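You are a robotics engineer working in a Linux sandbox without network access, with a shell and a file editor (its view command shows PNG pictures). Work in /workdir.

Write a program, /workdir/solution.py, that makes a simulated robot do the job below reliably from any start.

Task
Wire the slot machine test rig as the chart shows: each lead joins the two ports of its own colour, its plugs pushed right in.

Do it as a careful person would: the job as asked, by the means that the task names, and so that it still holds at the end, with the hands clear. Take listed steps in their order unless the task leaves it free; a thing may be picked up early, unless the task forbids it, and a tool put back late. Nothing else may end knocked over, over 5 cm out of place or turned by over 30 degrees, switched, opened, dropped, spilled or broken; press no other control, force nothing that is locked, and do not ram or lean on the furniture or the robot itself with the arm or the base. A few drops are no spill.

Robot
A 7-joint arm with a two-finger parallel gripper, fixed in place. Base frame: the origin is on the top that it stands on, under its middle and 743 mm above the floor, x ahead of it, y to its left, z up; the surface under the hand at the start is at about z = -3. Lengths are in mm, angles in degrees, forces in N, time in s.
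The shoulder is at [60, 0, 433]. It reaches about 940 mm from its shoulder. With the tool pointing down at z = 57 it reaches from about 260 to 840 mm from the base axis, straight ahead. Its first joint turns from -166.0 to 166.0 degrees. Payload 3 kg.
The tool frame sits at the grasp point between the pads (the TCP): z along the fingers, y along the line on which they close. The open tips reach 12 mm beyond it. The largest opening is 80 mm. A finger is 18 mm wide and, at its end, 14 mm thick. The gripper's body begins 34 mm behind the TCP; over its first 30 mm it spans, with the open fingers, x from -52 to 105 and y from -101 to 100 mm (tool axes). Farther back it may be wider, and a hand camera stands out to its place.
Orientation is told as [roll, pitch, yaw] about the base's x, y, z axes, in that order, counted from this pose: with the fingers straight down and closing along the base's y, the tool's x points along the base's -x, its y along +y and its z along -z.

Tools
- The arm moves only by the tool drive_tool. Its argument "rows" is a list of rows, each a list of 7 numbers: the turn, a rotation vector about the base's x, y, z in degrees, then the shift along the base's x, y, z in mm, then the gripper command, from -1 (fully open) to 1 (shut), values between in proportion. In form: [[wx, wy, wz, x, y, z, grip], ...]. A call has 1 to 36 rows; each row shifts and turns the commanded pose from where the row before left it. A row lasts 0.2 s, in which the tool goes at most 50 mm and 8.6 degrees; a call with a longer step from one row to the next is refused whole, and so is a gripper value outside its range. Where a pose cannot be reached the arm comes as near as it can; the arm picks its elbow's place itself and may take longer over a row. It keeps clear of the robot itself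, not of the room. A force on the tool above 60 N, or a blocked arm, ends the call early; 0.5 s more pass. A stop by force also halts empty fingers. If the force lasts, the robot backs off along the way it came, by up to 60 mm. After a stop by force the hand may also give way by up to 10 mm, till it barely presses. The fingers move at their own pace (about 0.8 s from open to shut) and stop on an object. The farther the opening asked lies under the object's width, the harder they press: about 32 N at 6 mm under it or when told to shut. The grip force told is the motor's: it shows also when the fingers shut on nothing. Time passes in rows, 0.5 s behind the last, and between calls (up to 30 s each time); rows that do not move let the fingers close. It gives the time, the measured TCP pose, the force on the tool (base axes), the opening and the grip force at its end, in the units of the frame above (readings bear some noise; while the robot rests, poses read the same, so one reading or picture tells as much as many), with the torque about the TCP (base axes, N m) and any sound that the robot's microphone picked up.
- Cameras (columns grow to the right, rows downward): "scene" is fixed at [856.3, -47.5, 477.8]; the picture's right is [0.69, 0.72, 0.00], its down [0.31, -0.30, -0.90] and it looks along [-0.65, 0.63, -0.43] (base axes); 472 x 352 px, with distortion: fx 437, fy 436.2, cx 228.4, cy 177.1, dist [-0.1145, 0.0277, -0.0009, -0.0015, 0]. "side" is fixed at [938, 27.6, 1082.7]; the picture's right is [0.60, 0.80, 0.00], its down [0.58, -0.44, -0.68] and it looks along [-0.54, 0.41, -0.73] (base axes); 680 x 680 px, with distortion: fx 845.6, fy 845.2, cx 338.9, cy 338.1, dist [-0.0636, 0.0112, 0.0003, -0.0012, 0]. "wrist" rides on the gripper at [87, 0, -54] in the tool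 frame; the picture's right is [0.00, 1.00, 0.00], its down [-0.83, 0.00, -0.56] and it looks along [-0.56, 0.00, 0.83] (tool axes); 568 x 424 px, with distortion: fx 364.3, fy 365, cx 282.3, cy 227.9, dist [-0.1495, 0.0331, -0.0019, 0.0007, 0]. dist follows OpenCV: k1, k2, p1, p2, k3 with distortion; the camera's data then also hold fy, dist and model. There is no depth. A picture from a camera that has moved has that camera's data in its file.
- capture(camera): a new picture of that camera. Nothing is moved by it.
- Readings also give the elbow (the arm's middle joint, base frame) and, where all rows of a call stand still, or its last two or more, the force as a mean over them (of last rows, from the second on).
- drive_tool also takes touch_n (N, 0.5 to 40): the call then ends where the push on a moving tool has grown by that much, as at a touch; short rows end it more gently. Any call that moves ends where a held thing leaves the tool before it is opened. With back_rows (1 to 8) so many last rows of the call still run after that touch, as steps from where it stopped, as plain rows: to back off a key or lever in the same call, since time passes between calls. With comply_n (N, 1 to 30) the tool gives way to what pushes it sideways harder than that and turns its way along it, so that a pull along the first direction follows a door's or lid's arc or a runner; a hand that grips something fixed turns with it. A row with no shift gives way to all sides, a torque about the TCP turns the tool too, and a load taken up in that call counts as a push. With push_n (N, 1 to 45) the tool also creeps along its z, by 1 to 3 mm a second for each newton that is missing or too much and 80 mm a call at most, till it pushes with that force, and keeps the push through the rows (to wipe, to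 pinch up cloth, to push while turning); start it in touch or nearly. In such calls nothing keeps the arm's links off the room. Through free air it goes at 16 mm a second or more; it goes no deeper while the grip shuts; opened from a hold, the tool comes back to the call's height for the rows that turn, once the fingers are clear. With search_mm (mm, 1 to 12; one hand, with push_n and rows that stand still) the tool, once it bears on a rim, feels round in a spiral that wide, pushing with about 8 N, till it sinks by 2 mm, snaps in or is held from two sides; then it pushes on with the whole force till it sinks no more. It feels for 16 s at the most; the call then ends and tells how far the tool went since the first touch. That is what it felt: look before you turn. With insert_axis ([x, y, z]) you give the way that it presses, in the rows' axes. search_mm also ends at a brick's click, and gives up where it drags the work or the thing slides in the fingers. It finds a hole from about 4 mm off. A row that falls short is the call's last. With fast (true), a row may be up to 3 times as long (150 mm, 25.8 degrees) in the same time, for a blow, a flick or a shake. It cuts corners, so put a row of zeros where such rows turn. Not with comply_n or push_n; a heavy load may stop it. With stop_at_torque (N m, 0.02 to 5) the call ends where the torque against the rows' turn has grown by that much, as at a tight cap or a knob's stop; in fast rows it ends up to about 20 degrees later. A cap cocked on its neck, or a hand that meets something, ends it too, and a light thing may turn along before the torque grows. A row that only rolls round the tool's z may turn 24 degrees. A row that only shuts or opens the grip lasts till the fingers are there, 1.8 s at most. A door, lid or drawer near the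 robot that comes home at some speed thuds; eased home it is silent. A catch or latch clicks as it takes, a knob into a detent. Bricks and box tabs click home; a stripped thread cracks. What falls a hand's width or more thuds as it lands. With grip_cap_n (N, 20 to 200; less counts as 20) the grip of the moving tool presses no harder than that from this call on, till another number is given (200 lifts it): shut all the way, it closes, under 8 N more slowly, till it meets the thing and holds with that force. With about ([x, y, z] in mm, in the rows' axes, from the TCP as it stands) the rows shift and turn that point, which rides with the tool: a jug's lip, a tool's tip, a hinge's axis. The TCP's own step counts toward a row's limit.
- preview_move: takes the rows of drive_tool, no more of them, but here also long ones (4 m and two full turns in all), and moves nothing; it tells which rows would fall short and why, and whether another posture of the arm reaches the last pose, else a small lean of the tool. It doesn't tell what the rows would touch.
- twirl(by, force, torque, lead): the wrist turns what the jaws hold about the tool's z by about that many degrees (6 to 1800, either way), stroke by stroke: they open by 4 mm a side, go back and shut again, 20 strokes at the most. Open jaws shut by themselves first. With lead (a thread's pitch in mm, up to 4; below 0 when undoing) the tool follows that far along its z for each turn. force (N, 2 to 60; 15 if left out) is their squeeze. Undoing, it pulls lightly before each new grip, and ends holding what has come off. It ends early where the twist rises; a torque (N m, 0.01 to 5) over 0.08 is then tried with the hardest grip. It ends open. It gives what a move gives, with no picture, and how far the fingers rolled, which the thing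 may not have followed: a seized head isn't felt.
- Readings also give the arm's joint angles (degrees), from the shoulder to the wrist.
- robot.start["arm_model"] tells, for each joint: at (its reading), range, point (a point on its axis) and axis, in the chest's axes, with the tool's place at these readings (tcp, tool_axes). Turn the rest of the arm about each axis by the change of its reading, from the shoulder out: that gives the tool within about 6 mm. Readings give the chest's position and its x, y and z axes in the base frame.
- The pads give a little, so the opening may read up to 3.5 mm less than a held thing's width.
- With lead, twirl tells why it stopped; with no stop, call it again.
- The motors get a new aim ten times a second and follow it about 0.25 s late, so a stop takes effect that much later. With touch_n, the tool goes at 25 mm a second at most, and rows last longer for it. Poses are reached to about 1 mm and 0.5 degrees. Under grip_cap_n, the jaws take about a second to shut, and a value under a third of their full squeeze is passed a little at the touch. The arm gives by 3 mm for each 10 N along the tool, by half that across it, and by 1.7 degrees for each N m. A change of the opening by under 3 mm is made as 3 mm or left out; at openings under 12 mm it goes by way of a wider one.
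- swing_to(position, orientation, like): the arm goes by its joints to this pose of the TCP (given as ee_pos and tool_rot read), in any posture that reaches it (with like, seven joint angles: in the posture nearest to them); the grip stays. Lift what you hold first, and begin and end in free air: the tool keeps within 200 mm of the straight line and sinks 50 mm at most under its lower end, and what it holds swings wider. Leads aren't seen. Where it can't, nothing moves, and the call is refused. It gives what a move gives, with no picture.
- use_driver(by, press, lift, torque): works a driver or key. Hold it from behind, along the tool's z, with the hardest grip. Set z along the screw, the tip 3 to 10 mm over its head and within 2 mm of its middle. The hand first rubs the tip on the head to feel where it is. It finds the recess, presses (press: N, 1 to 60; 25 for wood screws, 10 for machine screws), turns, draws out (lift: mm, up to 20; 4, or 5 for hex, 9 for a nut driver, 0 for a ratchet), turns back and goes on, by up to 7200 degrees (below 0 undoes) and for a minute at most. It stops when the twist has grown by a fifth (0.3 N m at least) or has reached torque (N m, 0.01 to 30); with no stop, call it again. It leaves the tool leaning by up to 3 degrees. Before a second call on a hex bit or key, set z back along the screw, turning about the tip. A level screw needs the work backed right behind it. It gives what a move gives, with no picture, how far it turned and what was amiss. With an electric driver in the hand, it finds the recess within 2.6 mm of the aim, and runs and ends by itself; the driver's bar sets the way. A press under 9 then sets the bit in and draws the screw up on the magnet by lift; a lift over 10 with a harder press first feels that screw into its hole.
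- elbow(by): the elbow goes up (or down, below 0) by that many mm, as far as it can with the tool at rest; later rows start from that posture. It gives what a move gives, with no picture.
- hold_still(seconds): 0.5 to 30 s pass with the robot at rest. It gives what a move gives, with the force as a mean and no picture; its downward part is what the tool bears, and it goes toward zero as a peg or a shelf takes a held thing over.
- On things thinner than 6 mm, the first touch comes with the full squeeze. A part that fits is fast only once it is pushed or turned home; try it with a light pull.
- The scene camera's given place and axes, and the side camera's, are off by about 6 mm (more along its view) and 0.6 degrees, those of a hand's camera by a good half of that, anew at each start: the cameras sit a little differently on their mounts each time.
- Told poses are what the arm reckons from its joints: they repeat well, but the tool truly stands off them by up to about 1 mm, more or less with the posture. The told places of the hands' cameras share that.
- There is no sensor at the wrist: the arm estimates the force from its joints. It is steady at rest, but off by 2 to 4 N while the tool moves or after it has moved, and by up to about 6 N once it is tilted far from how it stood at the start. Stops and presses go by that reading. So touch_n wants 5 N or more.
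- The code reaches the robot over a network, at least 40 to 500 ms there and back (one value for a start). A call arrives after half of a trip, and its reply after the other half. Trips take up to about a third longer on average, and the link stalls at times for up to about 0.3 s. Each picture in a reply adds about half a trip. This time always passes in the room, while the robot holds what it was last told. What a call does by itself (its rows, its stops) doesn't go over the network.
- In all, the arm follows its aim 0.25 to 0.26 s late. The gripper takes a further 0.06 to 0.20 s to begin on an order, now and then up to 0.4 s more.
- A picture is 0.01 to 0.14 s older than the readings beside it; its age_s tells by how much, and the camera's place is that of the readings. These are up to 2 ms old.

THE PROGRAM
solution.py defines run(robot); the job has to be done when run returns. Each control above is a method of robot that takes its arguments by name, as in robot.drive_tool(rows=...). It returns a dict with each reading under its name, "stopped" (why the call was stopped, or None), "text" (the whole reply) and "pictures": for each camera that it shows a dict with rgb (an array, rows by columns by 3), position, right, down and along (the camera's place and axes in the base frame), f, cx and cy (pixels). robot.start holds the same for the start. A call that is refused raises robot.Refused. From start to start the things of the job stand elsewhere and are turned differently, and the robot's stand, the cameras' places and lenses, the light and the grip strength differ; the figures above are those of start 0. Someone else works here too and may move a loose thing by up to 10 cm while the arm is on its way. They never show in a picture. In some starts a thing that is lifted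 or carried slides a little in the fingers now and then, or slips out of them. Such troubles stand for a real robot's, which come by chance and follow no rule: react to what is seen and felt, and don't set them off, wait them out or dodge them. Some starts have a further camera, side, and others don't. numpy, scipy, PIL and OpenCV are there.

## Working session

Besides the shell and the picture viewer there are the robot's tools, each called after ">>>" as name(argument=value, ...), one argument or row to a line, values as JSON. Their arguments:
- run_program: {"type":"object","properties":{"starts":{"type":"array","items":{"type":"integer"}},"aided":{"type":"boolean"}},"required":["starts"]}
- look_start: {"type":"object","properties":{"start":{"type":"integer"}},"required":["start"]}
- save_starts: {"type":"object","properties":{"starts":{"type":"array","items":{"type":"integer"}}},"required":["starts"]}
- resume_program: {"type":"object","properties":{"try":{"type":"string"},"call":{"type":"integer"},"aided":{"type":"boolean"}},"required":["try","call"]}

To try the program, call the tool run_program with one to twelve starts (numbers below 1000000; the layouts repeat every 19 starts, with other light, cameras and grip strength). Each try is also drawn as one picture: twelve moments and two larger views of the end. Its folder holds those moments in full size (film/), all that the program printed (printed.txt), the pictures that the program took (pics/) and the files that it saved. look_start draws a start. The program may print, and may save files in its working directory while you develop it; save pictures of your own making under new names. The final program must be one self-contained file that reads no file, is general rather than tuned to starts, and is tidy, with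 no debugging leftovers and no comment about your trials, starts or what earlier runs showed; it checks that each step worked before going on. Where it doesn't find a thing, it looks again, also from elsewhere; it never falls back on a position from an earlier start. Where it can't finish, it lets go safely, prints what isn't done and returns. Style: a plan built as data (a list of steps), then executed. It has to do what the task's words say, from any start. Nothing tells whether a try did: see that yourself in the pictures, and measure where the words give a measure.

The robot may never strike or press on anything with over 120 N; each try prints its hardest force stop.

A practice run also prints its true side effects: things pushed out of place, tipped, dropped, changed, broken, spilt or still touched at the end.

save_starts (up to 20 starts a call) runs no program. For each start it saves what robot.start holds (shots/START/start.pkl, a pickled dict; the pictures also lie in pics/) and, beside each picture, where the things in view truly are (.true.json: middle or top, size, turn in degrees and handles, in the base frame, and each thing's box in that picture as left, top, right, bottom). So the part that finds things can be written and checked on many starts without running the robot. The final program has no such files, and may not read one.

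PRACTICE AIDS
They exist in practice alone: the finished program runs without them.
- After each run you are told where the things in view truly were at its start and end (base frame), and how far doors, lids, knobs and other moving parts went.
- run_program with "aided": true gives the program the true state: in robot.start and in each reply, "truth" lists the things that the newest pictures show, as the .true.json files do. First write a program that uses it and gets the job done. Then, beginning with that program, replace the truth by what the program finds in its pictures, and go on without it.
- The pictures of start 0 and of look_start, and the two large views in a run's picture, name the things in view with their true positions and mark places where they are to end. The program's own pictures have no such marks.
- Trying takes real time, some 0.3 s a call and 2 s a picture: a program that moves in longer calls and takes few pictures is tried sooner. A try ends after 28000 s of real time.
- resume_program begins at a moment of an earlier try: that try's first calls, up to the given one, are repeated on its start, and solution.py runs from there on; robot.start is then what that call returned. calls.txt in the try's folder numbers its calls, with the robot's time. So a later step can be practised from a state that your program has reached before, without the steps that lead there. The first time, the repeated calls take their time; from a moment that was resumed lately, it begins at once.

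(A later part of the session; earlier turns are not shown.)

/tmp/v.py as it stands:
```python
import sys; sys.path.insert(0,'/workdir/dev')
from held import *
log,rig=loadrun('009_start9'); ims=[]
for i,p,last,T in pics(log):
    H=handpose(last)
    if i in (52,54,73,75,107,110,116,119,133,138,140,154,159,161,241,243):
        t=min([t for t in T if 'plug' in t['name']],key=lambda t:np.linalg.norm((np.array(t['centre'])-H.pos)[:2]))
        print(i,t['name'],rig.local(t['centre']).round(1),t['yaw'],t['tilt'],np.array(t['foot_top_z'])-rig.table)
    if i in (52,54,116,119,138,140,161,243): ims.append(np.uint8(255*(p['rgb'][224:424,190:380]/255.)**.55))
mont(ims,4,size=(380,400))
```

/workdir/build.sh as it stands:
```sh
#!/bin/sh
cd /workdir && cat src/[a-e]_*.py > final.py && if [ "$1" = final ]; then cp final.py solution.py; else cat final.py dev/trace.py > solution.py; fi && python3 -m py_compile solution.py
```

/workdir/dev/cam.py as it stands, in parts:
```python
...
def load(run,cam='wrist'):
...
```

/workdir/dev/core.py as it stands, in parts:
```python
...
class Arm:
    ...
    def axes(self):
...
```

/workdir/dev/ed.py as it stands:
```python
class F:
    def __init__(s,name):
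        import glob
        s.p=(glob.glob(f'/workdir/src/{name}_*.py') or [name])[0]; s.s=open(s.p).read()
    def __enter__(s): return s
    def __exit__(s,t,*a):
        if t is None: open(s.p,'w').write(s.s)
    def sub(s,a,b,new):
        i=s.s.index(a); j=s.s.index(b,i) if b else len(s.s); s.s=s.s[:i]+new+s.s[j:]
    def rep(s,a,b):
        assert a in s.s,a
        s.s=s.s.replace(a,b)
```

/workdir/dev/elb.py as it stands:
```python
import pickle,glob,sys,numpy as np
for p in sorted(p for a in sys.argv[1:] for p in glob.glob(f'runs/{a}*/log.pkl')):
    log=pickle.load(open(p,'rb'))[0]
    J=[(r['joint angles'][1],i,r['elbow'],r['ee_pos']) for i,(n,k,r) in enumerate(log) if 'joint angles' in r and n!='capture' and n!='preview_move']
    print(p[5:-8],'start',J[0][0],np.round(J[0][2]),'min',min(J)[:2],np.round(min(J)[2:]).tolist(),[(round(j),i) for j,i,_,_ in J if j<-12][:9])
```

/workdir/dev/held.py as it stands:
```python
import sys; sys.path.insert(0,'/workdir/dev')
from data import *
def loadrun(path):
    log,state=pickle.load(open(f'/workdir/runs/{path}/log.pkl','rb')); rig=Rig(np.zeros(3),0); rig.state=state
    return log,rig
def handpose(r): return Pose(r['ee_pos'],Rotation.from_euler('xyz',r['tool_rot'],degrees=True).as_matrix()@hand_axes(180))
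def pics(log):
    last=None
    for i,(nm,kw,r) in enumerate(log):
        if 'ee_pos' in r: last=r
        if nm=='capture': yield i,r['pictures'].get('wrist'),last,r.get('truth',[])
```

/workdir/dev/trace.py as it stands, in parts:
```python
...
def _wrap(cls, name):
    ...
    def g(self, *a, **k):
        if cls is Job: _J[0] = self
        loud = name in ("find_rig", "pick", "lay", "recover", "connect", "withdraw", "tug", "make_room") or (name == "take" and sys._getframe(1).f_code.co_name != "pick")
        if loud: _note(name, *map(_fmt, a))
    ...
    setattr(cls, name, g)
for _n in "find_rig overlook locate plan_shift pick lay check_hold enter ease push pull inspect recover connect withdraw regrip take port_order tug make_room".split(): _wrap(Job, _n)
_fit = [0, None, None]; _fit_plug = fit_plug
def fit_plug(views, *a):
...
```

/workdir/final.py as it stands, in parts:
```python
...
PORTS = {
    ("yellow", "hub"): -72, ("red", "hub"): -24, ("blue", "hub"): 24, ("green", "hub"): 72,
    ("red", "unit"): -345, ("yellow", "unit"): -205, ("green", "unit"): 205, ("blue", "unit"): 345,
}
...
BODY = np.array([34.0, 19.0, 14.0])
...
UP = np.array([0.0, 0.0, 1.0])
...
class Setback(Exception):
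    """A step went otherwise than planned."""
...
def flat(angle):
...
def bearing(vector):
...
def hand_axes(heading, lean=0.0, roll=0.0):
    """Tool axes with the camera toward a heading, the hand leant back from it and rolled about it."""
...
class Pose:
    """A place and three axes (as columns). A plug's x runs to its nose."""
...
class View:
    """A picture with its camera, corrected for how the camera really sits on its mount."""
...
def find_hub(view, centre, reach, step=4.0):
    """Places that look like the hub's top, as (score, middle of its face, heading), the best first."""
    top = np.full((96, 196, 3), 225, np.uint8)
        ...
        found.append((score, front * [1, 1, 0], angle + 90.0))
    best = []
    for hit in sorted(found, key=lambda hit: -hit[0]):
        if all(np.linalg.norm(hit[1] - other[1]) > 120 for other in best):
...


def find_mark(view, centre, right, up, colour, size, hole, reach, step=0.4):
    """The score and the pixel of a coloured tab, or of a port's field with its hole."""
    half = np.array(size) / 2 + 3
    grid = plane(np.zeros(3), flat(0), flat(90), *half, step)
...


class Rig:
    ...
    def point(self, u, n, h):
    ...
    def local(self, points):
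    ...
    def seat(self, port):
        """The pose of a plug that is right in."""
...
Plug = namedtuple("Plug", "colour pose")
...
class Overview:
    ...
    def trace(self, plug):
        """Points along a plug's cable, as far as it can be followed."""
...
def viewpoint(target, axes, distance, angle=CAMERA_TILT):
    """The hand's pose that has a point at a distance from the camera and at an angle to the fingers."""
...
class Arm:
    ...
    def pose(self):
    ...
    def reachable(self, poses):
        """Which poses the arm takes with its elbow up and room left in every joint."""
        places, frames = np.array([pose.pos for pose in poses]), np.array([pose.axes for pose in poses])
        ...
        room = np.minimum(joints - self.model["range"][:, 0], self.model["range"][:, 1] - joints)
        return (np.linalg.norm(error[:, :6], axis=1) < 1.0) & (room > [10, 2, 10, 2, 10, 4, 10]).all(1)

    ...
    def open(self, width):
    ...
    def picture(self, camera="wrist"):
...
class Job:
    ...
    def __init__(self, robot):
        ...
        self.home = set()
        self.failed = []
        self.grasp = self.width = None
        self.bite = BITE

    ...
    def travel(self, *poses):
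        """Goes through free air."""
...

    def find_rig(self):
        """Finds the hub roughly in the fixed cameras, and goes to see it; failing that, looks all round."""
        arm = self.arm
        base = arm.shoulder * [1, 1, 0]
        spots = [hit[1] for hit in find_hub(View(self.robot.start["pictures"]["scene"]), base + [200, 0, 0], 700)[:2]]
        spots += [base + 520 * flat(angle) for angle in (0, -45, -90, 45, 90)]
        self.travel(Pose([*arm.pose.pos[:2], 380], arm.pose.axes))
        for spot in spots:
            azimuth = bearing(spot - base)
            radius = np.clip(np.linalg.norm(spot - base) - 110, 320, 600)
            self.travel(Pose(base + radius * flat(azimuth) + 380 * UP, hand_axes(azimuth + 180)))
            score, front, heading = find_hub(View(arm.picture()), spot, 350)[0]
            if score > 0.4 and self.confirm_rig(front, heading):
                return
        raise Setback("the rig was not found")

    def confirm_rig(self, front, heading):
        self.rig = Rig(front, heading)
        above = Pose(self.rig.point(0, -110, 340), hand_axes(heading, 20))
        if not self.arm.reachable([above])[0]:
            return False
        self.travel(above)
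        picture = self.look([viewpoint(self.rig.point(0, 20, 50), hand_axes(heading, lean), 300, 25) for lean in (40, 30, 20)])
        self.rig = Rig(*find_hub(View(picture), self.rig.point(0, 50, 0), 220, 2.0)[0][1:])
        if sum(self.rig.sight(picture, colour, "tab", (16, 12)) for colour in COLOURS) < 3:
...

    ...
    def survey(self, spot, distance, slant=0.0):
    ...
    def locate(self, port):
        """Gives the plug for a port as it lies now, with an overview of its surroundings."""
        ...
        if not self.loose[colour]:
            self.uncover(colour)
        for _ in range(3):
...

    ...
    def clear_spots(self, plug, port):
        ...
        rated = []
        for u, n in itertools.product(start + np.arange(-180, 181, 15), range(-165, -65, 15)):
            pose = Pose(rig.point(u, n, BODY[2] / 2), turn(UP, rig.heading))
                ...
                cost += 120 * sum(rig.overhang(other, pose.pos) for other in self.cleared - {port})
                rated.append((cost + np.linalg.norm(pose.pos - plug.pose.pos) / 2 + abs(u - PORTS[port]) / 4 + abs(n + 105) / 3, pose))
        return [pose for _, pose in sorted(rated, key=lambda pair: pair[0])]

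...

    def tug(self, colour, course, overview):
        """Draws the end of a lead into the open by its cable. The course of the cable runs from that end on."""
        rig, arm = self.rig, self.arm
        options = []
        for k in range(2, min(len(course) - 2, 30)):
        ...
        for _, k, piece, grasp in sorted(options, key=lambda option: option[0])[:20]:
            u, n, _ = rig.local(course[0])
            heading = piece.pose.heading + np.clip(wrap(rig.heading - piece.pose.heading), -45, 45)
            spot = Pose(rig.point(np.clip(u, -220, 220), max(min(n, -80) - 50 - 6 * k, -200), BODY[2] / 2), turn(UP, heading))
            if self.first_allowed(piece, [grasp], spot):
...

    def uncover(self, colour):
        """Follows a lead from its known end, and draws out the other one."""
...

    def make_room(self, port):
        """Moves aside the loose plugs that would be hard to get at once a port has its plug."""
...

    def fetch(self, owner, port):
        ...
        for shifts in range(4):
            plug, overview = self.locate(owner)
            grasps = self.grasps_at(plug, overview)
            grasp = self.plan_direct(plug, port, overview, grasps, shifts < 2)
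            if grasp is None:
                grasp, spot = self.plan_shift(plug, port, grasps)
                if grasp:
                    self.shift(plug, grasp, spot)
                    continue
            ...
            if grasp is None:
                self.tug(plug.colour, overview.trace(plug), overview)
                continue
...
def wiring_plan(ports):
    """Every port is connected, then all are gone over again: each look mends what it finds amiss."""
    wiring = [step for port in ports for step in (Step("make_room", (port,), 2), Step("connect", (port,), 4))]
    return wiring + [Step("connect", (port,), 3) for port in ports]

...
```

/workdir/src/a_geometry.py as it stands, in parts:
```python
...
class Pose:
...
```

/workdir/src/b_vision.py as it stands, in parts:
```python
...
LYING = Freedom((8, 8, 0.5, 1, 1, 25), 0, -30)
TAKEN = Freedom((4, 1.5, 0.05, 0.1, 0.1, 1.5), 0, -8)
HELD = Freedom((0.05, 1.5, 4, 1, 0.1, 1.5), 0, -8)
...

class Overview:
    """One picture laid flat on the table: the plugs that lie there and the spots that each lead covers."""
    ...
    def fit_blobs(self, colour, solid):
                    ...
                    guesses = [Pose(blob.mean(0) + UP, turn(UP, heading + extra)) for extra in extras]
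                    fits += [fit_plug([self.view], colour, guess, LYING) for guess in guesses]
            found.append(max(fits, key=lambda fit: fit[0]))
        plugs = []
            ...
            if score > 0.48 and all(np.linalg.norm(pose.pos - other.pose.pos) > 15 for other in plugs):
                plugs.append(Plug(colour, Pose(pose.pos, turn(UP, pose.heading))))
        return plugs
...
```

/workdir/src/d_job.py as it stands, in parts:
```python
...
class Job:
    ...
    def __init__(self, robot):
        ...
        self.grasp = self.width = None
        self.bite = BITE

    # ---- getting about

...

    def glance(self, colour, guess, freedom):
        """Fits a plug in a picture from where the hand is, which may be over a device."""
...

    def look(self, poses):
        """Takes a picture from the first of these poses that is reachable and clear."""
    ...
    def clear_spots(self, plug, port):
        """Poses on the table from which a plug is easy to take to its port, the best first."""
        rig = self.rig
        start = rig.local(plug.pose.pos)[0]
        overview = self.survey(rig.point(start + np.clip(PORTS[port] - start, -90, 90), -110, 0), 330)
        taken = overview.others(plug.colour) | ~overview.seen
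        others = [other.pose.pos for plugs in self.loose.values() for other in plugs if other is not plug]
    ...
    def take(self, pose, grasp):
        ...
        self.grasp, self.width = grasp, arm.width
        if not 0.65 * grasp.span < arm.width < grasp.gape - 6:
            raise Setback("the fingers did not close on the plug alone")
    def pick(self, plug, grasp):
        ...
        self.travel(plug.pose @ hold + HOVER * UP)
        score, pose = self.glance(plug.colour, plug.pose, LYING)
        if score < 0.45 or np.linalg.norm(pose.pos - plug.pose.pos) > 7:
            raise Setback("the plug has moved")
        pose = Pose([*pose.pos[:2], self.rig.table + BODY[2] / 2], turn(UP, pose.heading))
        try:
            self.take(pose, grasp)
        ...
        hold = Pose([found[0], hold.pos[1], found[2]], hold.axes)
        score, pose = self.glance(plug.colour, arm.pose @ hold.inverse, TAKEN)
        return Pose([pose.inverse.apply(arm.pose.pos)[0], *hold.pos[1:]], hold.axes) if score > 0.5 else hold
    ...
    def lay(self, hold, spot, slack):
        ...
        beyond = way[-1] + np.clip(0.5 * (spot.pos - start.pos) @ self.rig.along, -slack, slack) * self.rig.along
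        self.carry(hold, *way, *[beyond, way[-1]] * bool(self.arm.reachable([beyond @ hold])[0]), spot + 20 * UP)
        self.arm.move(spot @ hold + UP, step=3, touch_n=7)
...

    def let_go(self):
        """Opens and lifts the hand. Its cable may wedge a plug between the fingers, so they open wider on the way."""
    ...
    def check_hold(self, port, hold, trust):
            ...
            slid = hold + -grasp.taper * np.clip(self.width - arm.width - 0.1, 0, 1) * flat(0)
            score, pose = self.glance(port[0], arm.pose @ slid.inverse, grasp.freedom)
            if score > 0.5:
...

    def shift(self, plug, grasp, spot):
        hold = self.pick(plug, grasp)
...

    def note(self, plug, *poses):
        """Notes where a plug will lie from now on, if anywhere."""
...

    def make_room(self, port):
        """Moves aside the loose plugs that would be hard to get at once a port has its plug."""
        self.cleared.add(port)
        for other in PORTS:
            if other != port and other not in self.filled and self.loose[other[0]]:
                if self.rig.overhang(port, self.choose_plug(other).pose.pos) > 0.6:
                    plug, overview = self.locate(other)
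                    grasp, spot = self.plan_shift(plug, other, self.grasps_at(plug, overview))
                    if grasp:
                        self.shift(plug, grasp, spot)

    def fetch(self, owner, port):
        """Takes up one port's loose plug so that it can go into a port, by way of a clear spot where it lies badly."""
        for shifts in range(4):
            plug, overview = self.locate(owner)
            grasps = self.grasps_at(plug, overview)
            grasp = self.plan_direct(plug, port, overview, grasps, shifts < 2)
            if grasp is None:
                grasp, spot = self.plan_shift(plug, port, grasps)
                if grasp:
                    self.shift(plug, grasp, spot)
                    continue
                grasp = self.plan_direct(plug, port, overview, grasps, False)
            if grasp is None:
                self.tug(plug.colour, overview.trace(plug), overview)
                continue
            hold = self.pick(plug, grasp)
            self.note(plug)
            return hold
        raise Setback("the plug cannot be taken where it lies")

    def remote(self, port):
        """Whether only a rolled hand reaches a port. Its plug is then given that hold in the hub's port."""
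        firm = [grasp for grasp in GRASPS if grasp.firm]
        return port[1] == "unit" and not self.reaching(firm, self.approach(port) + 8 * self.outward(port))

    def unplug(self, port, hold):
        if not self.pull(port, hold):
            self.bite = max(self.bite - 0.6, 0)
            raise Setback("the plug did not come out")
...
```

View /workdir/runs/029_start8/film.png

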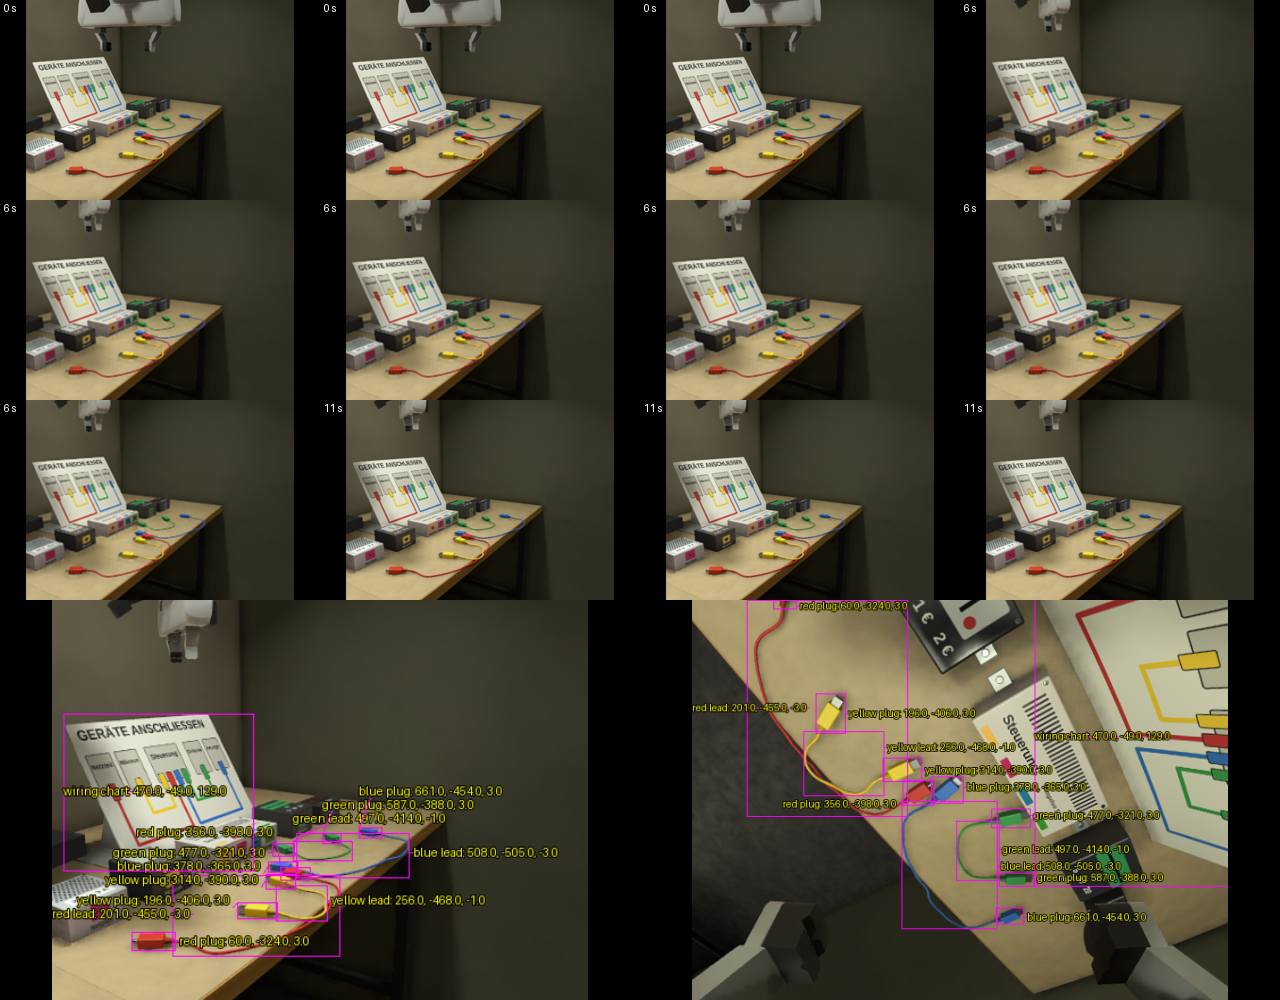

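```bash
cd /workdir && cat > /tmp/e.py <<'EOF'
from ed import F
with F('d') as f:
    f.sub('    def find_rig', '    def confirm_rig', '''    def find_rig(self):
        """Finds the hub roughly in the fixed cameras and goes to see it; failing that, looks where they point.

        The hand goes round the base in a wide arc, so that the elbow does not swing back toward a wall.
        """
        arm, pictures = self.arm, self.robot.start["pictures"]
        base = arm.shoulder * [1, 1, 0]
        views = [View(pictures[name]) for name in ("scene", "side") if name in pictures]
        aims = [view.eye - view.axes[2] * view.eye[2] / view.axes[2, 2] for view in views]
        spots = [find_hub(view, aim, 600)[1] for view, aim in zip(views, aims)]
        for spot in spots + aims + [arm.pose.pos * [1, 1, 0]]:
            first, last = bearing(arm.pose.pos - base), bearing(spot - base)
            arc = np.linspace(first, last, int(abs(last - first) / 25) + 2)[:-1]
            radius = np.clip(np.linalg.norm(spot - base), 430, 560)
            self.travel(*[Pose(base + 470 * flat(angle) + 330 * UP, arm.pose.axes) for angle in arc],
                        viewpoint(base + radius * flat(last), hand_axes(last + 180, 30), 430, 30))
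            score, front, heading = find_hub(View(arm.picture()), spot, 350)
            if score > 0.4 and self.confirm_rig(front, heading):
                return
            self.rig = None
        raise Setback("the rig was not found")

''')
    f.rep('220, 2.0)[0][1:])', '220, 2.0)[1:])')
    f.rep('range(-165, -65, 15)', 'range(-155, -60, 15)')
    f.rep('abs(n + 105) / 3', 'abs(n + 95) / 2')
    f.rep('''        self.failed = []
''', '''        self.failed = []
        self.misses = dict.fromkeys(PORTS, 0)
''')
    f.rep('''            plug, overview = self.locate(owner)
            grasps = self.grasps_at(plug, overview)
''', '''            plug, overview = self.locate(owner)
            self.misses[owner] += not shifts
            if self.misses[owner] % 3 == 0 and not shifts:
                self.tug(owner, overview.trace(plug), overview)
                continue
            grasps = self.grasps_at(plug, overview)
''')
    f.rep('self.misses', 'self.attempts')
    f.rep('self.tug(plug.colour, overview', 'self.tug(owner, overview')
    f.rep('''    def tug(self, colour, course, overview):
        """Draws the end of a lead into the open by its cable. The course of the cable runs from that end on."""
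        rig, arm = self.rig, self.arm
''', '''    def tug(self, port, course, overview):
        """Draws a port's loose plug into the open by its cable, whose course is given from that end on."""
        rig, arm, colour = self.rig, self.arm, port[0]
        start = rig.local(course[0])[0]
        u = np.clip(start + np.clip(PORTS[port] - start, -60, 60), -230, 230)
''')
    f.rep('''            u, n, _ = rig.local(course[0])
''', '')
    f.rep('rig.point(np.clip(u, -220, 220), max(min(n, -80) - 50 - 6 * k, -200), BODY[2] / 2)', 'rig.point(u, max(-110 - 7 * k, -200), BODY[2] / 2)')
    f.sub('    def uncover', '    def make_room', '''    def uncover(self, port):
        """Follows a lead from its other end, and draws out a port's hidden plug."""
        colour = port[0]
        overview = self.survey(self.rig.point((PORTS[colour, "hub"] + PORTS[colour, "unit"]) / 2, -110, 0), 380)
        for other in self.filled:
            course = overview.trace(Plug(colour, self.rig.seat(other)))[-5:15:-1] if other[0] == colour else []
            if len(course):
                self.tug(port, course, overview)

''')
    f.rep('self.uncover(colour)', 'self.uncover(port)')
with F('b') as f:
    f.rep('"""Places that look like the hub\'s top, as (score, middle of its face, heading), the best first."""', '"""The place that looks most like the hub\'s top, as (score, middle of its face, heading)."""')
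    f.sub('    best = []\n    for hit in sorted(found', '\n\ndef find_mark', '    return max(found, key=lambda hit: hit[0])\n')
with F('c') as f:
    f.rep('''        return (np.linalg.norm(error[:, :6], axis=1) < 1.0) & (room > [10, 2, 10, 2, 10, 4, 10]).all(1)''',
          '''        there = np.linalg.norm(error[:, :6], axis=1) < 1.0
        return there & (joints[:, 1] > -22) & (room > [10, 2, 10, 2, 10, 4, 10]).all(1)''')
    f.rep('with its elbow up and room', 'with its elbow up, not swung back, and room')
with F('e') as f:
    f.rep('Step("connect", (port,), 4)', 'Step("connect", (port,), 7)')
    f.rep('Step("connect", (port,), 3)', 'Step("connect", (port,), 4)')
EOF
PYTHONPATH=dev python3 /tmp/e.py && ./build.sh && cat > /tmp/t.py <<'EOF'
import sys; sys.path.insert(0,'/workdir')
from final import *
import pickle
for s in range(19):
    r=pickle.load(open(f'/workdir/shots/{s}/start.pkl','rb')); P=r['pictures']
    views=[View(P[n]) for n in ('scene','side') if n in P]
    aims=[v.eye-v.axes[2]*v.eye[2]/v.axes[2,2] for v in views]
    print(s,*[(a[:2].round().tolist(),round(h[0],2),h[1][:2].round().tolist(),h[2]) for v,a in zip(views,aims) for h in [find_hub(v,a,600)]])
EOF
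python3 /tmp/t.py | sed 's/\.0\b//g'
```

```text
0 ([133, 647], 0.6, [157, 447], 194) ([142, 632], 0.63, [110, 472], 194)
1 ([526, -193], 0.89, [501, -98], 102) ([581, -138], 0.92, [513, -105], 102)
2 ([480, -310], 0.87, [508, -196], 90) ([460, -275], 0.94, [508, -201], 90)
3 ([770, -328], 0.62, [374, -324], 438) ([529, -423], 0.63, [398, -308], 438)
4 ([548, -374], 0.83, [448, -257], 446) ([433, -395], 0.86, [464, -247], 446)
5 ([439, -276], 0.84, [494, -194], 94) ([546, -242], 0.86, [494, -188], 90)
6 ([70, 195], 0.56, [318, 268], 278) ([258, 337], 0.76, [313, 266], 278)
7 ([445, -287], 0.74, [410, -184], 98) ([569, -189], 0.74, [412, -164], 98)
8 ([874, -225], 0.57, [372, -293], 442) ([388, -453], 0.84, [409, -277], 442)
9 ([686, -274], 0.55, [411, -310], 442) ([299, -346], 0.89, [414, -307], 438)
10 ([589, -195], 0.68, [477, -147], 102) ([530, -349], 0.75, [488, -135], 102)
11 ([660, -226], 0.63, [427, -225], 94) ([437, -261], 0.94, [460, -189], 94)
12 ([567, -288], 0.83, [485, -208], 94) ([534, -431], 0.85, [477, -192], 94)
13 ([212, 781], 0.66, [265, 451], 170) ([367, 514], 0.88, [266, 438], 170)
14 ([312, 555], 0.5, [260, 387], 174) ([375, 554], 0.7, [253, 414], 174)
15 ([478, -365], 0.48, [438, -231], 90) ([526, -342], 0.84, [426, -236], 90)
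16 ([329, -323], 0.86, [438, -245], 446) ([420, -399], 0.85, [448, -239], 446)
17 ([704, -229], 0.6, [472, -243], 90) ([454, -289], 0.82, [478, -231], 90)
18 ([722, -228], 0.6, [430, -266], 446) ([585, -285], 0.74, [445, -269], 446)
```

>>> run_program(
  starts=[8,10,11,12,14],
  aided=true,
)

```text
start 8: the program ran to its end; ended at 604 s after 416 calls; force stops 0; side effects: none; picture: runs/030_start8/film.png
truly, at the start (base frame, mm): red lead middle [201.0, -455.0, -3.0]; red plug middle [356.0, -398.0, 3.0], turned -5.0 degrees; red plug middle [60.0, -324.0, 3.0], turned 27.0 degrees; yellow lead middle [256.0, -468.0, -1.0]; yellow plug middle [314.0, -390.0, 3.0], turned -15.0 degrees; yellow plug middle [196.0, -406.0, 3.0], turned 11.0 degrees; green lead middle [497.0, -414.0, -1.0]; green plug middle [477.0, -321.0, 3.0], turned -24.0 degrees; green plug middle [587.0, -388.0, 3.0], turned -38.0 degrees; blue lead middle [508.0, -505.0, -3.0]; blue plug middle [378.0, -365.0, 3.0], turned 3.0 degrees; blue plug middle [661.0, -454.0, 3.0], turned -7.0 degrees; salami baguette middle [-192.0, -276.0, 19.0], turned -3.0 degrees
truly, at the end (base frame, mm): red lead middle [206.0, -349.0, 7.0]; red plug middle [383.0, -294.0, 26.0], turned -9.0 degrees; red plug middle [65.0, -248.0, 26.0], turned -8.0 degrees; yellow lead middle [260.0, -341.0, 20.0]; yellow plug middle [336.0, -285.0, 26.0], turned -9.0 degrees; yellow plug middle [204.0, -266.0, 26.0], turned -8.0 degrees; green lead middle [535.0, -380.0, 20.0]; green plug middle [478.0, -306.0, 26.0], turned -8.0 degrees; green plug middle [610.0, -324.0, 26.0], turned -8.0 degrees; blue lead middle [579.0, -409.0, 8.0]; blue plug middle [431.0, -301.0, 26.0],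 turned -8.0 degrees; blue plug middle [748.0, -346.0, 26.0], turned -9.0 degrees; salami baguette middle [-192.0, -276.0, 19.0], turned -3.0 degrees; serving board middle [-185.0, -232.0, 2.0], turned -8.0 degrees; courgette baguette middle [-178.0, -185.0, 19.0], turned -11.0 degrees
All eight plugs are in.

start 10: the program ran to its end; ended at 552 s after 436 calls; force stops 0; side effects: none; picture: runs/030_start10/film.png
truly, at the start (base frame, mm): red lead middle [294.0, -396.0, -5.0]; red plug middle [425.0, -296.0, 2.0], turned 14.0 degrees; red plug middle [119.0, -317.0, 2.0], turned 20.0 degrees; yellow lead middle [302.0, -297.0, -2.0]; yellow plug middle [388.0, -268.0, 2.0], turned -28.0 degrees; yellow plug middle [291.0, -212.0, 2.0], turned -43.0 degrees; green lead middle [693.0, -270.0, -2.0]; green plug middle [625.0, -207.0, 2.0], turned 19.0 degrees; green plug middle [732.0, -195.0, 2.0], turned 12.0 degrees; blue lead middle [664.0, -278.0, -2.0]; blue plug middle [526.0, -195.0, 2.0], turned -12.0 degrees; blue plug middle [819.0, -168.0, 2.0], turned -11.0 degrees
truly, at the end (base frame, mm): red lead middle [324.0, -271.0, 7.0]; red plug middle [468.0, -159.0, 25.0], turned 10.0 degrees; red plug middle [152.0, -216.0, 25.0], turned 10.0 degrees; yellow lead middle [367.0, -242.0, 18.0]; yellow plug middle [420.0, -166.0, 25.0], turned 10.0 degrees; yellow plug middle [290.0, -189.0, 25.0], turned 10.0 degrees; green lead middle [639.0, -193.0, 20.0]; green plug middle [562.0, -140.0, 26.0], turned 10.0 degrees; green plug middle [693.0, -117.0, 25.0], turned 10.0 degrees; blue lead middle [692.0, -207.0, 8.0]; blue plug middle [515.0, -151.0, 25.0], turned 11.0 degrees; blue plug middle [831.0, -94.0, 25.0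], turned 10.0 degrees; salami baguette middle [-83.0, -324.0, 18.0], turned 15.0 degrees; courgette baguette middle [-99.0, -233.0, 18.0], turned 7.0 degrees; serving board middle [-91.0, -279.0, 1.0], turned 10.0 degrees
All eight plugs are in.

start 11: the program ran to its end; ended at 481 s after 390 calls; force stops 0; side effects: none; picture: runs/030_start11/film.png
truly, at the start (base frame, mm): red lead middle [321.0, -408.0, -5.0]; red plug middle [447.0, -276.0, 0.0], turned 12.0 degrees; red plug middle [141.0, -361.0, 0.0], turned 25.0 degrees; yellow lead middle [314.0, -377.0, -4.0]; yellow plug middle [373.0, -333.0, 0.0], turned -11.0 degrees; yellow plug middle [269.0, -288.0, 0.0], turned 29.0 degrees; green lead middle [612.0, -324.0, -4.0]; green plug middle [575.0, -239.0, 0.0], turned -15.0 degrees; green plug middle [697.0, -281.0, 0.0], turned -28.0 degrees; blue lead middle [692.0, -378.0, -6.0]; blue plug middle [508.0, -335.0, 0.0], turned 47.0 degrees; blue plug middle [773.0, -244.0, 0.0], turned 32.0 degrees
truly, at the end (base frame, mm): red lead middle [280.0, -306.0, 5.0]; red plug middle [436.0, -210.0, 23.0], turned 4.0 degrees; red plug middle [115.0, -232.0, 23.0], turned 4.0 degrees; yellow lead middle [327.0, -282.0, 12.0]; yellow plug middle [388.0, -212.0, 23.0], turned 4.0 degrees; yellow plug middle [255.0, -221.0, 23.0], turned 4.0 degrees; green lead middle [603.0, -263.0, 18.0]; green plug middle [531.0, -202.0, 23.0], turned 4.0 degrees; green plug middle [664.0, -193.0, 23.0], turned 4.0 degrees; blue lead middle [647.0, -281.0, 5.0]; blue plug middle [484.0, -207.0, 23.0], turned 4.0 degrees; blue plug middle [803.0, -185.0, 23.0], turned 4.0 degrees; wiring chart middle [514.0, 110.0, 125.0], turned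 9.0 degrees
truly, parts that move: white pizza box inner wall turns from 90 (shut) to 0 (open) degrees: 0 at the start, 0 to 0 on the way, 0 at the end; white pizza box wall top turns from 90 (shut) to 0 (open) degrees: -0 at the start, -0 to -0 on the way, -0 at the end
All eight plugs are in.

start 12: the program ran to its end; ended at 828 s after 804 calls; force stops 0; side effects: none; picture: runs/030_start12/film.png
truly, at the start (base frame, mm): red lead middle [308.0, -400.0, -7.0]; red plug middle [425.0, -236.0, -2.0], turned 6.0 degrees; red plug middle [171.0, -384.0, -2.0], turned -9.0 degrees; yellow lead middle [331.0, -333.0, -6.0]; yellow plug middle [376.0, -257.0, -2.0], turned 9.0 degrees; yellow plug middle [295.0, -272.0, -2.0], turned -22.0 degrees; green lead middle [691.0, -288.0, -6.0]; green plug middle [640.0, -227.0, -2.0], turned 3.0 degrees; green plug middle [691.0, -220.0, -2.0], turned 42.0 degrees; blue lead middle [648.0, -378.0, -7.0]; blue plug middle [497.0, -369.0, -2.0], turned -12.0 degrees; blue plug middle [795.0, -227.0, -2.0], turned -10.0 degrees; salami baguette middle [-105.0, -315.0, 14.0], turned 8.0 degrees; serving board middle [-107.0, -270.0, -3.0], turned 3.0 degrees; courgette baguette middle [-109.0, -223.0, 14.0], turned 0.0 degrees
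truly, at the end (base frame, mm): red lead middle [308.0, -316.0, 3.0]; red plug middle [463.0, -222.0, 21.0], turned 3.0 degrees; red plug middle [142.0, -238.0, 21.0], turned 3.0 degrees; yellow lead middle [351.0, -291.0, 15.0]; yellow plug middle [414.0, -223.0, 21.0], turned 3.0 degrees; yellow plug middle [282.0, -229.0, 21.0], turned 3.0 degrees; green lead middle [628.0, -278.0, 15.0]; green plug middle [558.0, -215.0, 21.0], turned 3.0 degrees; green plug middle [691.0, -209.0, 21.0], turned 3.0 degrees; blue lead middle [516.0, -437.0, -55.0]; blue plug middle [509.0, -403.0, 1.0], turned -39.0 degrees; blue plug middle [523.0, -349.0, 1.0], turned 57.0 degrees; salami baguette middle [-105.0, -315.0, 14.0], turned 8.0 degrees; serving board middle [-107.0, -270.0, -3.0], turned 3.0 degrees; courgette baguette middle [-109.0, -223.0, 14.0], turned 0.0 degrees
Not done: blue plug at the hub, blue plug at the unit

start 14: the program ran to its end; ended at 528 s after 416 calls; force stops 0; side effects: none; picture: runs/030_start14/film.png
truly, at the start (base frame, mm): red lead middle [461.0, 210.0, -6.0]; red plug middle [389.0, 376.0, 3.0], turned 79.0 degrees; red plug middle [348.0, 63.0, 3.0], turned 92.0 degrees; yellow lead middle [382.0, 269.0, -2.0]; yellow plug middle [326.0, 302.0, 3.0], turned 130.0 degrees; yellow plug middle [318.0, 239.0, 3.0], turned 52.0 degrees; green lead middle [431.0, 631.0, -1.0]; green plug middle [406.0, 533.0, 3.0], turned 142.0 degrees; green plug middle [347.0, 644.0, 3.0], turned 123.0 degrees; blue lead middle [441.0, 526.0, -2.0]; blue plug middle [320.0, 413.0, 3.0], turned 36.0 degrees; blue plug middle [397.0, 723.0, 3.0], turned 34.0 degrees; wiring chart middle [16.0, 554.0, 128.0], turned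 85.0 degrees
truly, at the end (base frame, mm): red lead middle [344.0, 228.0, 6.0]; red plug middle [272.0, 396.0, 25.0], turned 85.0 degrees; red plug middle [245.0, 76.0, 24.0], turned 85.0 degrees; yellow lead middle [326.0, 276.0, 17.0]; yellow plug middle [266.0, 349.0, 26.0], turned 85.0 degrees; yellow plug middle [255.0, 216.0, 25.0], turned 85.0 degrees; green lead middle [349.0, 552.0, 20.0]; green plug middle [278.0, 492.0, 25.0], turned 85.0 degrees; green plug middle [289.0, 624.0, 26.0], turned 85.0 degrees; blue lead middle [382.0, 610.0, 8.0]; blue plug middle [276.0, 444.0, 25.0], turned 85.0 degrees; blue plug middle [303.0, 763.0, 25.0], turned 84.0 degrees; salami baguette middle [288.0, -178.0, 18.0], turned 90.0 degrees; serving board middle [244.0, -174.0, 1.0], turned 85.0 degrees; courgette baguette middle [197.0, -171.0, 18.0], turned 82.0 degrees; white pizza box inner wall middle [221.0, -321.0, -3.0], turned to 0.0 degrees (shut 90.0, open 0.0)
truly, parts that move: white pizza box inner wall turns from 90 (shut) to 0 (open) degrees: 0 at the start, 0 to 0 on the way, 0 at the end
All eight plugs are in.
```

```bash
cd /workdir && python3 dev/brief.py 030 | cut -c1-800; python3 dev/elb.py 030 | cut -d' ' -f1,7-
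```

```text
== 030_start10
[blue unit] | to(185 -65 h0) | pick (320 -88 h-21) G(6,-3,0,-4,0,0) | lay | pick (185 -65 h1) G(22,0,0,-4,0,0) | hold #83 [0 0.2 -1.5] w 18.2 s0.64 | ease 11:6.0 | inspect #102 0.85 p(-5.6 -0.3 0.8) [0 3 0] out true[-5.4 -0.4 1.5] p1 y1 | take P(24 -22 h0) R(-6,0) | pull 4:9.9 | hold #126 [0 0.2 -0.3] w 8.0 s1.00 [0 -0.6 -0.2] w0 8.0 true[0.7 0.2 -0.2] p-2 y0 | ease 12:6.0 | push snap@21 | inspect #150 1.00 p(-0.2 -0.3 -0.0)
  gu:15N bh*:11N gh:12N hold[0 0.7 -1.6]s1.00 rh:10N yh:19N yu:14N hold[0 0.4 2.7]s0.78 ru:21N 0.8 1.0 -0.1 -0.6 -0.2 -0.2 0.6 0.1
cpu 33 grip 33.9
== 030_start11
  yh:12N gh:8N
[yellow unit] | to(-210 -80 h0) | pick (-210 -54 h66) G(6,-9,0,-4,0,0) | lay | #123 t149 [-208 -57.6 63.8] F [2 -0 -1] w 10.4 {'touch_n': 14} in row 11: the held thing left the tool; the commanded pose is now | !! lay #123 the plug caught on something or slipped out w 10.4 s0.77
  yu*:47N hold[0 -0.2 0]s0.51 ref x0.9 s0.49 gu:13N rh:11N bh:10N ru:17N bu:7N -0.6 0.4 0.5 0.6 -0.3 0.6 -0.3 0.5
cpu 31 grip 51.7
== 030_start12
[blue unit] | to(128 -155 h0) | pick (308 -39 h-13) G(0,-3,0,-9,0,0) ref x-0.6 s0.00 | lay | pick (118 -155 h10) G(22,0,0,-4,0,0) ref x-0.0 s0.04 | hold #81 [0 -0 0] w 14.5 s0.28 | ease 2:12.2 5:12.2 12:12.2 17:12.0 21:11.8 X | hold #100 [0 -0 0] w 14.5 s0.30 | #104 t163 [27.9 -30.2 37.4] F [-5 -8 2] w 14.5 {'push_n': 10,'search_mm': 3} {'the tool went since the first touch': [4.7,2.8,-1.4]} | ease 20:1.8 | inspect #124 0.08 p(-9.3 4.7 0.0) [0 0 -16] None true[-42.4 -8.5 -23.3] p0 y67 | !! regrip #124 the plug fell out w 44.4 s0.08
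[blue unit] | to(32 -95 h0) | pick (32 -59 h67) G(0,-6,0,-4,4.5,0) | lay | !! locate #159 the plug was not found w 44.0 s1.00
[blue unit] | !! locate #180 the plug was not found w 44.0 s1.00
  same
  same
  same
  same
  gh:7N gu:10N rh:17N hold[0 -0.3 -2.2]s0.86 ref x0.4 s0.00 yh:11N yu:8N
make_room [blue hub] | !! locate #436 the plug was not found w 44.4 s0.32
[blue hub] | !! locate #457 the plug was not found w 44.4 s0.28
  same
  same
  same
  same
  same
  same
  ru:5N
[blue unit] | !! locate #638 the plug was not found w 44.4 s0.33
  same
  same
  same
  0.3 1.0 0.0 0.9 1.7
[blue hub] | !! locate #737 the plug was not found w 44.4 s0.29
  same
  same
  same
  0.5
cpu 71 grip 28.9
== 030_start14
[blue unit] | pick (313 -115 h-52) G(22,0,0,-4,0,0) | hold #60 [0 0.3 -0] w 18.1 s0.52 | ease 12:6.5 | inspect #78 0.87 p(-5.3 -0.2 0.6) [-0 1 1] out true[-5.2 -0.5 0.9] p1 y1 | take P(24 -22 h1) R(-14,0) | pull 3:9.9 | hold #112 [0 0 0.9] w 7.8 s0.85 [-0 2.1 0.8] w0 7.8 true[0.2 0 1.2] p0 y-1 | ease 11:6.7 | push snap@27 | inspect #134 0.69 p(1.2 0.4 -0.1)
  yh:12N gh*:14N yu:14N gu:13N hold[0 0.5 -1.7]s0.91 bh:12N rh:10N ru:16N 1.6 0.5 0.1 1.8 2.6 0.7 0.3 0.5
cpu 30 grip 52.7
== 030_start8
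[blue unit] | pick (274 -136 h1) G(6,0,0,-4,0,0) | hold #56 [-0 0 0] w 18.5 s1.00 | ease 3:6.4 | inspect #73 0.89 p(-6.6 -0.1 0.2) [-0 -0 -0] out true[-6.8 -0.7 -0.3] p0 y0 | take P(23 -23 h-0) R(-4,0) | pull 10:12.4 | hold #96 [0 -0.3 0.6] w 8.0 s1.00 [0 1.3 -0.8] w0 8.0 true[0.5 -0.3 0.3] p-1 y0 | ease 12:6.6 | push snap@15 | inspect #118 0.70 p(2.1 -0.5 0.0)
  yh:12N room1 gh:29N hold[0 -0 -1.4]s0.84 yu:11N gu:18N bh:16N rh:22N ru:25N 1.7 0.3 0.1 2.3(s0.56) 2.1 0.9 0.4 0.2
cpu 31 grip 28.8
030_start10 757.] min (-7.4, 0) [[79.0, -36.0, 757.0], [277.0, -398.0, 329.0]] []
030_start11 757.] min (-6.9, 0) [[87.0, -35.0, 757.0], [320.0, -328.0, 281.0]] []
030_start12 749.] min (-0.2, 0) [[74.0, -80.0, 749.0], [138.0, -435.0, 260.0]] []
030_start14 min (4.1, 416) [[158.0, 34.0, 743.0], [286.0, 73.0, 160.0]] []
030_start8 747.] min (1.1, 0) [[54.0, -88.0, 747.0], [22.0, -501.0, 322.0]] []
```

```bash
cd /workdir && grep overlook runs/030_start12/say.txt | sed -n 4,12p | sed 's/\(red\|green\|yellow\)P([^)]*)//g'; python3 dev/v.py 030_start12 64 76 128 144 152 170
```

```text
      overlook #42 blueP(308.8 -39.3 7.0 h-13)  
      overlook #66  blueP(118.7 -155.8 6.8 h10)  
      overlook #127 
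      overlook #130   blueP(3.7 -184.9 6.9 h-48) blueP(32.1 -60.6 7.0 h67)  
      overlook #133   blueP(3.8 -184.5 7.0 h-49) blueP(32.3 -59.7 7.0 h67)  
      overlook #156   blueP(12.5 -202.5 6.8 h-54)  
      overlook #159  
      overlook #162 
      overlook #165   blueP(27.8 -148.5 6.9 h25)  
```

View /tmp/a.png

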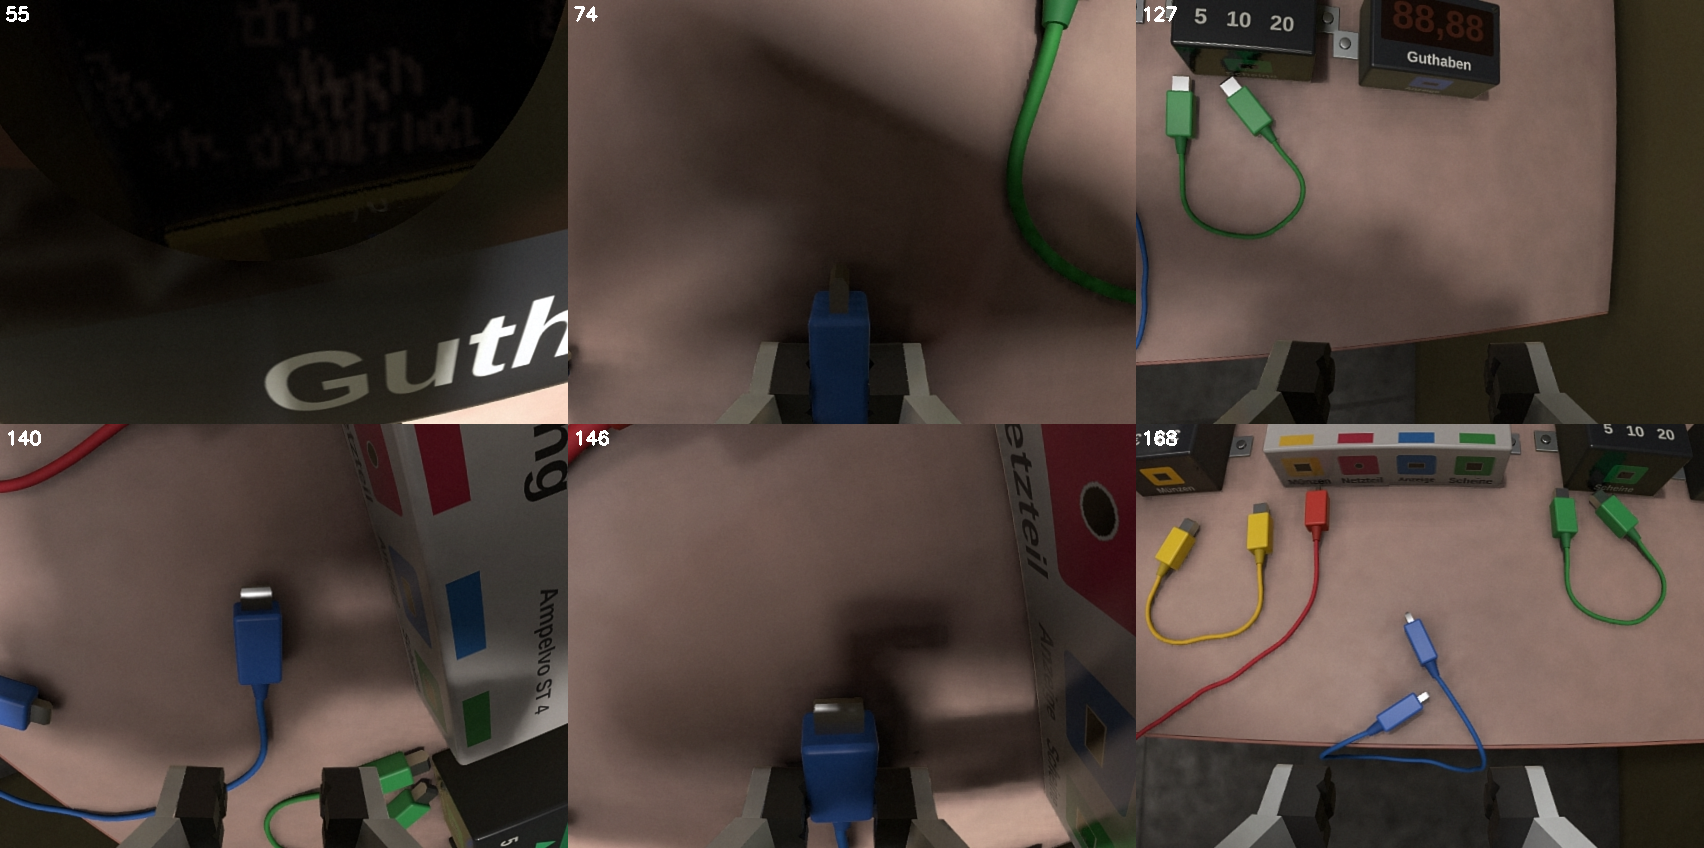

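```bash
cd /workdir && cat > /tmp/e.py <<'EOF'
from ed import F
with F('b') as f:
    f.rep('''TAKEN = Freedom''', '''TIPPED = Freedom((8, 8, 1, 15, 3, 25), 0, -30)
TAKEN = Freedom''')
    f.rep('class Overview:', '''def fit_lying(view, colour, guesses):
    """Fits a plug on the table, flat or tipped toward its side. Gives the score and its pose as if it lay flat."""
    score, pose = best_fit([view], colour, guesses, LYING)
    if score < 0.7:
        tipped = [guess.nudged(np.r_[0, 0, 3, roll, 0, 0]) for guess in guesses for roll in (90, 35, -35)]
        other_score, other = best_fit([view], colour, tipped, TIPPED)
        if other_score - 0.1 > score:
            score, pose = other_score - 0.1, other
    return score, Pose([*pose.pos[:2], guesses[0].pos[2]], turn(UP, pose.heading))


class Overview:''')
    f.rep('''                    fits += [fit_plug([self.view], colour, guess, LYING) for guess in guesses]
''', '''                    fits.append(fit_lying(self.view, colour, guesses))
''')
    f.rep('plugs.append(Plug(colour, Pose(pose.pos, turn(UP, pose.heading))))', 'plugs.append(Plug(colour, pose))')
with F('d') as f:
    f.sub('    def glance', '    def look(', '''    def glance(self, colour):
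        """A view of a plug on the table from where the hand is, which may be over a device."""
        view = View(self.arm.picture(), self.rig.mount)
        if self.rig.local(view.eye)[1] > 0:
            view.blank(colour, self.rig.boxes()[1:])
        return view

''')
    f.rep('self.glance(plug.colour, plug.pose, LYING)', 'fit_lying(self.glance(plug.colour), plug.colour, [plug.pose])')
    f.rep('''        pose = Pose([*pose.pos[:2], self.rig.table + BODY[2] / 2], turn(UP, pose.heading))
        try:''', '''        try:''')
    f.rep('self.glance(plug.colour, arm.pose @ hold.inverse, TAKEN)', 'fit_plug([self.glance(plug.colour)], plug.colour, arm.pose @ hold.inverse, TAKEN)')
    f.rep('self.glance(port[0], arm.pose @ slid.inverse, grasp.freedom)', 'fit_plug([View(arm.picture(), self.rig.mount)], port[0], arm.pose @ slid.inverse, grasp.freedom)')
    f.rep('arm.width < grasp.gape - 6', 'arm.width < grasp.span + 5')
    f.rep('''        overview = self.survey(rig.point(start + np.clip(PORTS[port] - start, -90, 90), -110, 0), 330)
''', '''        middle = start + np.clip(PORTS[port] - start, -150, 150)
        overview = self.survey(rig.point(middle, -100, 0), 330)
''')
    f.rep('start + np.arange(-180, 181, 15), range(-155, -60, 15)', 'middle + np.arange(-180, 181, 15), range(-155, -60, 15)')
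    f.rep('''                rated.append((cost + np.linalg.norm(pose.pos - plug.pose.pos) / 2 + abs(u - PORTS[port]) / 4 + abs(n + 95) / 2, pose))
''', '''                cost += abs(n + 85) / 2 + max(-115 - n, 0) * (1 if anchors else 4)
                rated.append((cost + np.linalg.norm(pose.pos - plug.pose.pos) / 3 + abs(u - PORTS[port]) / 4, pose))
''')
    f.rep('"""Poses on the table from which a plug is easy to take to its port, the best first."""',
          '"""Poses, well off the table\'s edge, from which a plug is easy to take to its port, the best first."""')
    f.sub('        self.carry(hold, *way, *[beyond', '    def let_go', '''        self.carry(hold, *way, *([beyond, way[-1]] if self.arm.reachable([beyond @ hold])[0] else []))
        if self.arm.width < BODY[2] + 2:
            self.topple(hold, way[-1])
        else:
            self.carry(hold, spot + 20 * UP)
            self.arm.move(spot @ hold + UP, step=3, touch_n=7)
        self.let_go()

    def topple(self, hold, above):
        """Rolls a plug that is held on its side, so that it comes to lie flat: one way, or else next time the other."""
        self.topples += 1
        for roll in either_way(50 * (-1) ** self.topples):
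            rolled = above.nudged(np.r_[0, 0, 2, roll, 0, 0])
            if clearance(rolled @ hold, self.fixtures(), 44) > 3 and self.arm.reachable([rolled @ hold])[0]:
                self.carry(hold, rolled)
                self.arm.open(44)
                self.arm.move(above @ hold, touch_n=14)
                return
        raise Setback("there is no room to turn the plug over")

''')
    f.rep('''        self.bite = BITE
''', '''        self.bite = BITE
        self.topples = 0
''')
    f.sub('    def make_room', '    def remote', '''    def make_room(self, port):
        """Moves aside the loose plugs that would be hard to get at once a port has its plug.

        The lead of a remote port will have both ends at the hub for a while; it is drawn off the table's edge for that.
        """
        self.cleared.add(port)
        for other in PORTS:
            if other != port and other not in self.filled and self.loose[other[0]]:
                place = self.choose_plug(other).pose.pos
                at_edge = other[0] == port[0] and self.rig.local(place)[1] < -110 and self.remote(port)
                if at_edge or self.rig.overhang(port, place) > 0.6:
                    plug, overview = self.locate(other)
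                    self.shift(plug, other, self.grasps_at(plug, overview))

    def fetch(self, owner, port):
        """Takes up one port's loose plug so that it can go into a port, by way of a clear spot where it lies badly."""
        self.attempts[owner] += 1
        stubborn, tipped = self.attempts[owner] % 3 == 0, False
        for moves in range(5):
            plug, overview = self.locate(owner)
            grasps = {} if stubborn else self.grasps_at(plug, overview)
            grasp = None if tipped else self.plan_direct(plug, port, overview, grasps, moves < 2)
            stubborn = tipped = False
            if grasp is None and self.shift(plug, port, grasps):
                continue
            grasp = grasp or self.plan_direct(plug, port, overview, grasps, False)
            if grasp is None:
                self.tug(owner, overview.trace(plug), overview)
                continue
            hold = self.pick(plug, grasp)
            tipped = not BODY[1] - 2.5 < self.arm.width < BODY[1] + 1.5
            if not tipped:
                self.note(plug)
                return hold
            self.failed.append((plug.colour, grasp))
            self.let_go()
        raise Setback("the plug cannot be taken where it lies")

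''')
    f.sub('    def shift', '    def note', '''    def shift(self, plug, port, grasps):
        """Lays a plug on a clear spot. Gives whether there was a way to do so."""
        grasp, spot = self.plan_shift(plug, port, grasps)
        if grasp:
            hold = self.pick(plug, grasp)
            self.note(plug, spot)
            self.lay(hold, spot, 70 if self.free_ends(plug.colour) == 2 else 20)
        return bool(grasp)

''')
with F('/workdir/dev/trace.py') as f:
    f.rep('"tug", "make_room")', '"tug", "make_room", "topple")')
    f.rep('tug make_room".split', 'tug make_room topple".split')
EOF
PYTHONPATH=dev python3 /tmp/e.py && ./build.sh && grep -n "capture" runs/030_start12/calls.txt | sed -n 30,40p | cut -c1-100; python3 -c "
import pickle
log=pickle.load(open('/workdir/runs/030_start12/log.pkl','rb'))[0]; print(log[155][2]['clock'])"
```

```text
133:133 184.0 s capture
136:136 187.0 s capture
140:140 192.2 s capture
146:146 199.8 s capture
156:156 217.9 s capture
159:159 219.7 s capture
162:162 222.4 s capture
165:165 224.0 s capture
168:168 227.2 s capture
171:171 230.1 s capture
174:174 232.7 s capture
217.8
```

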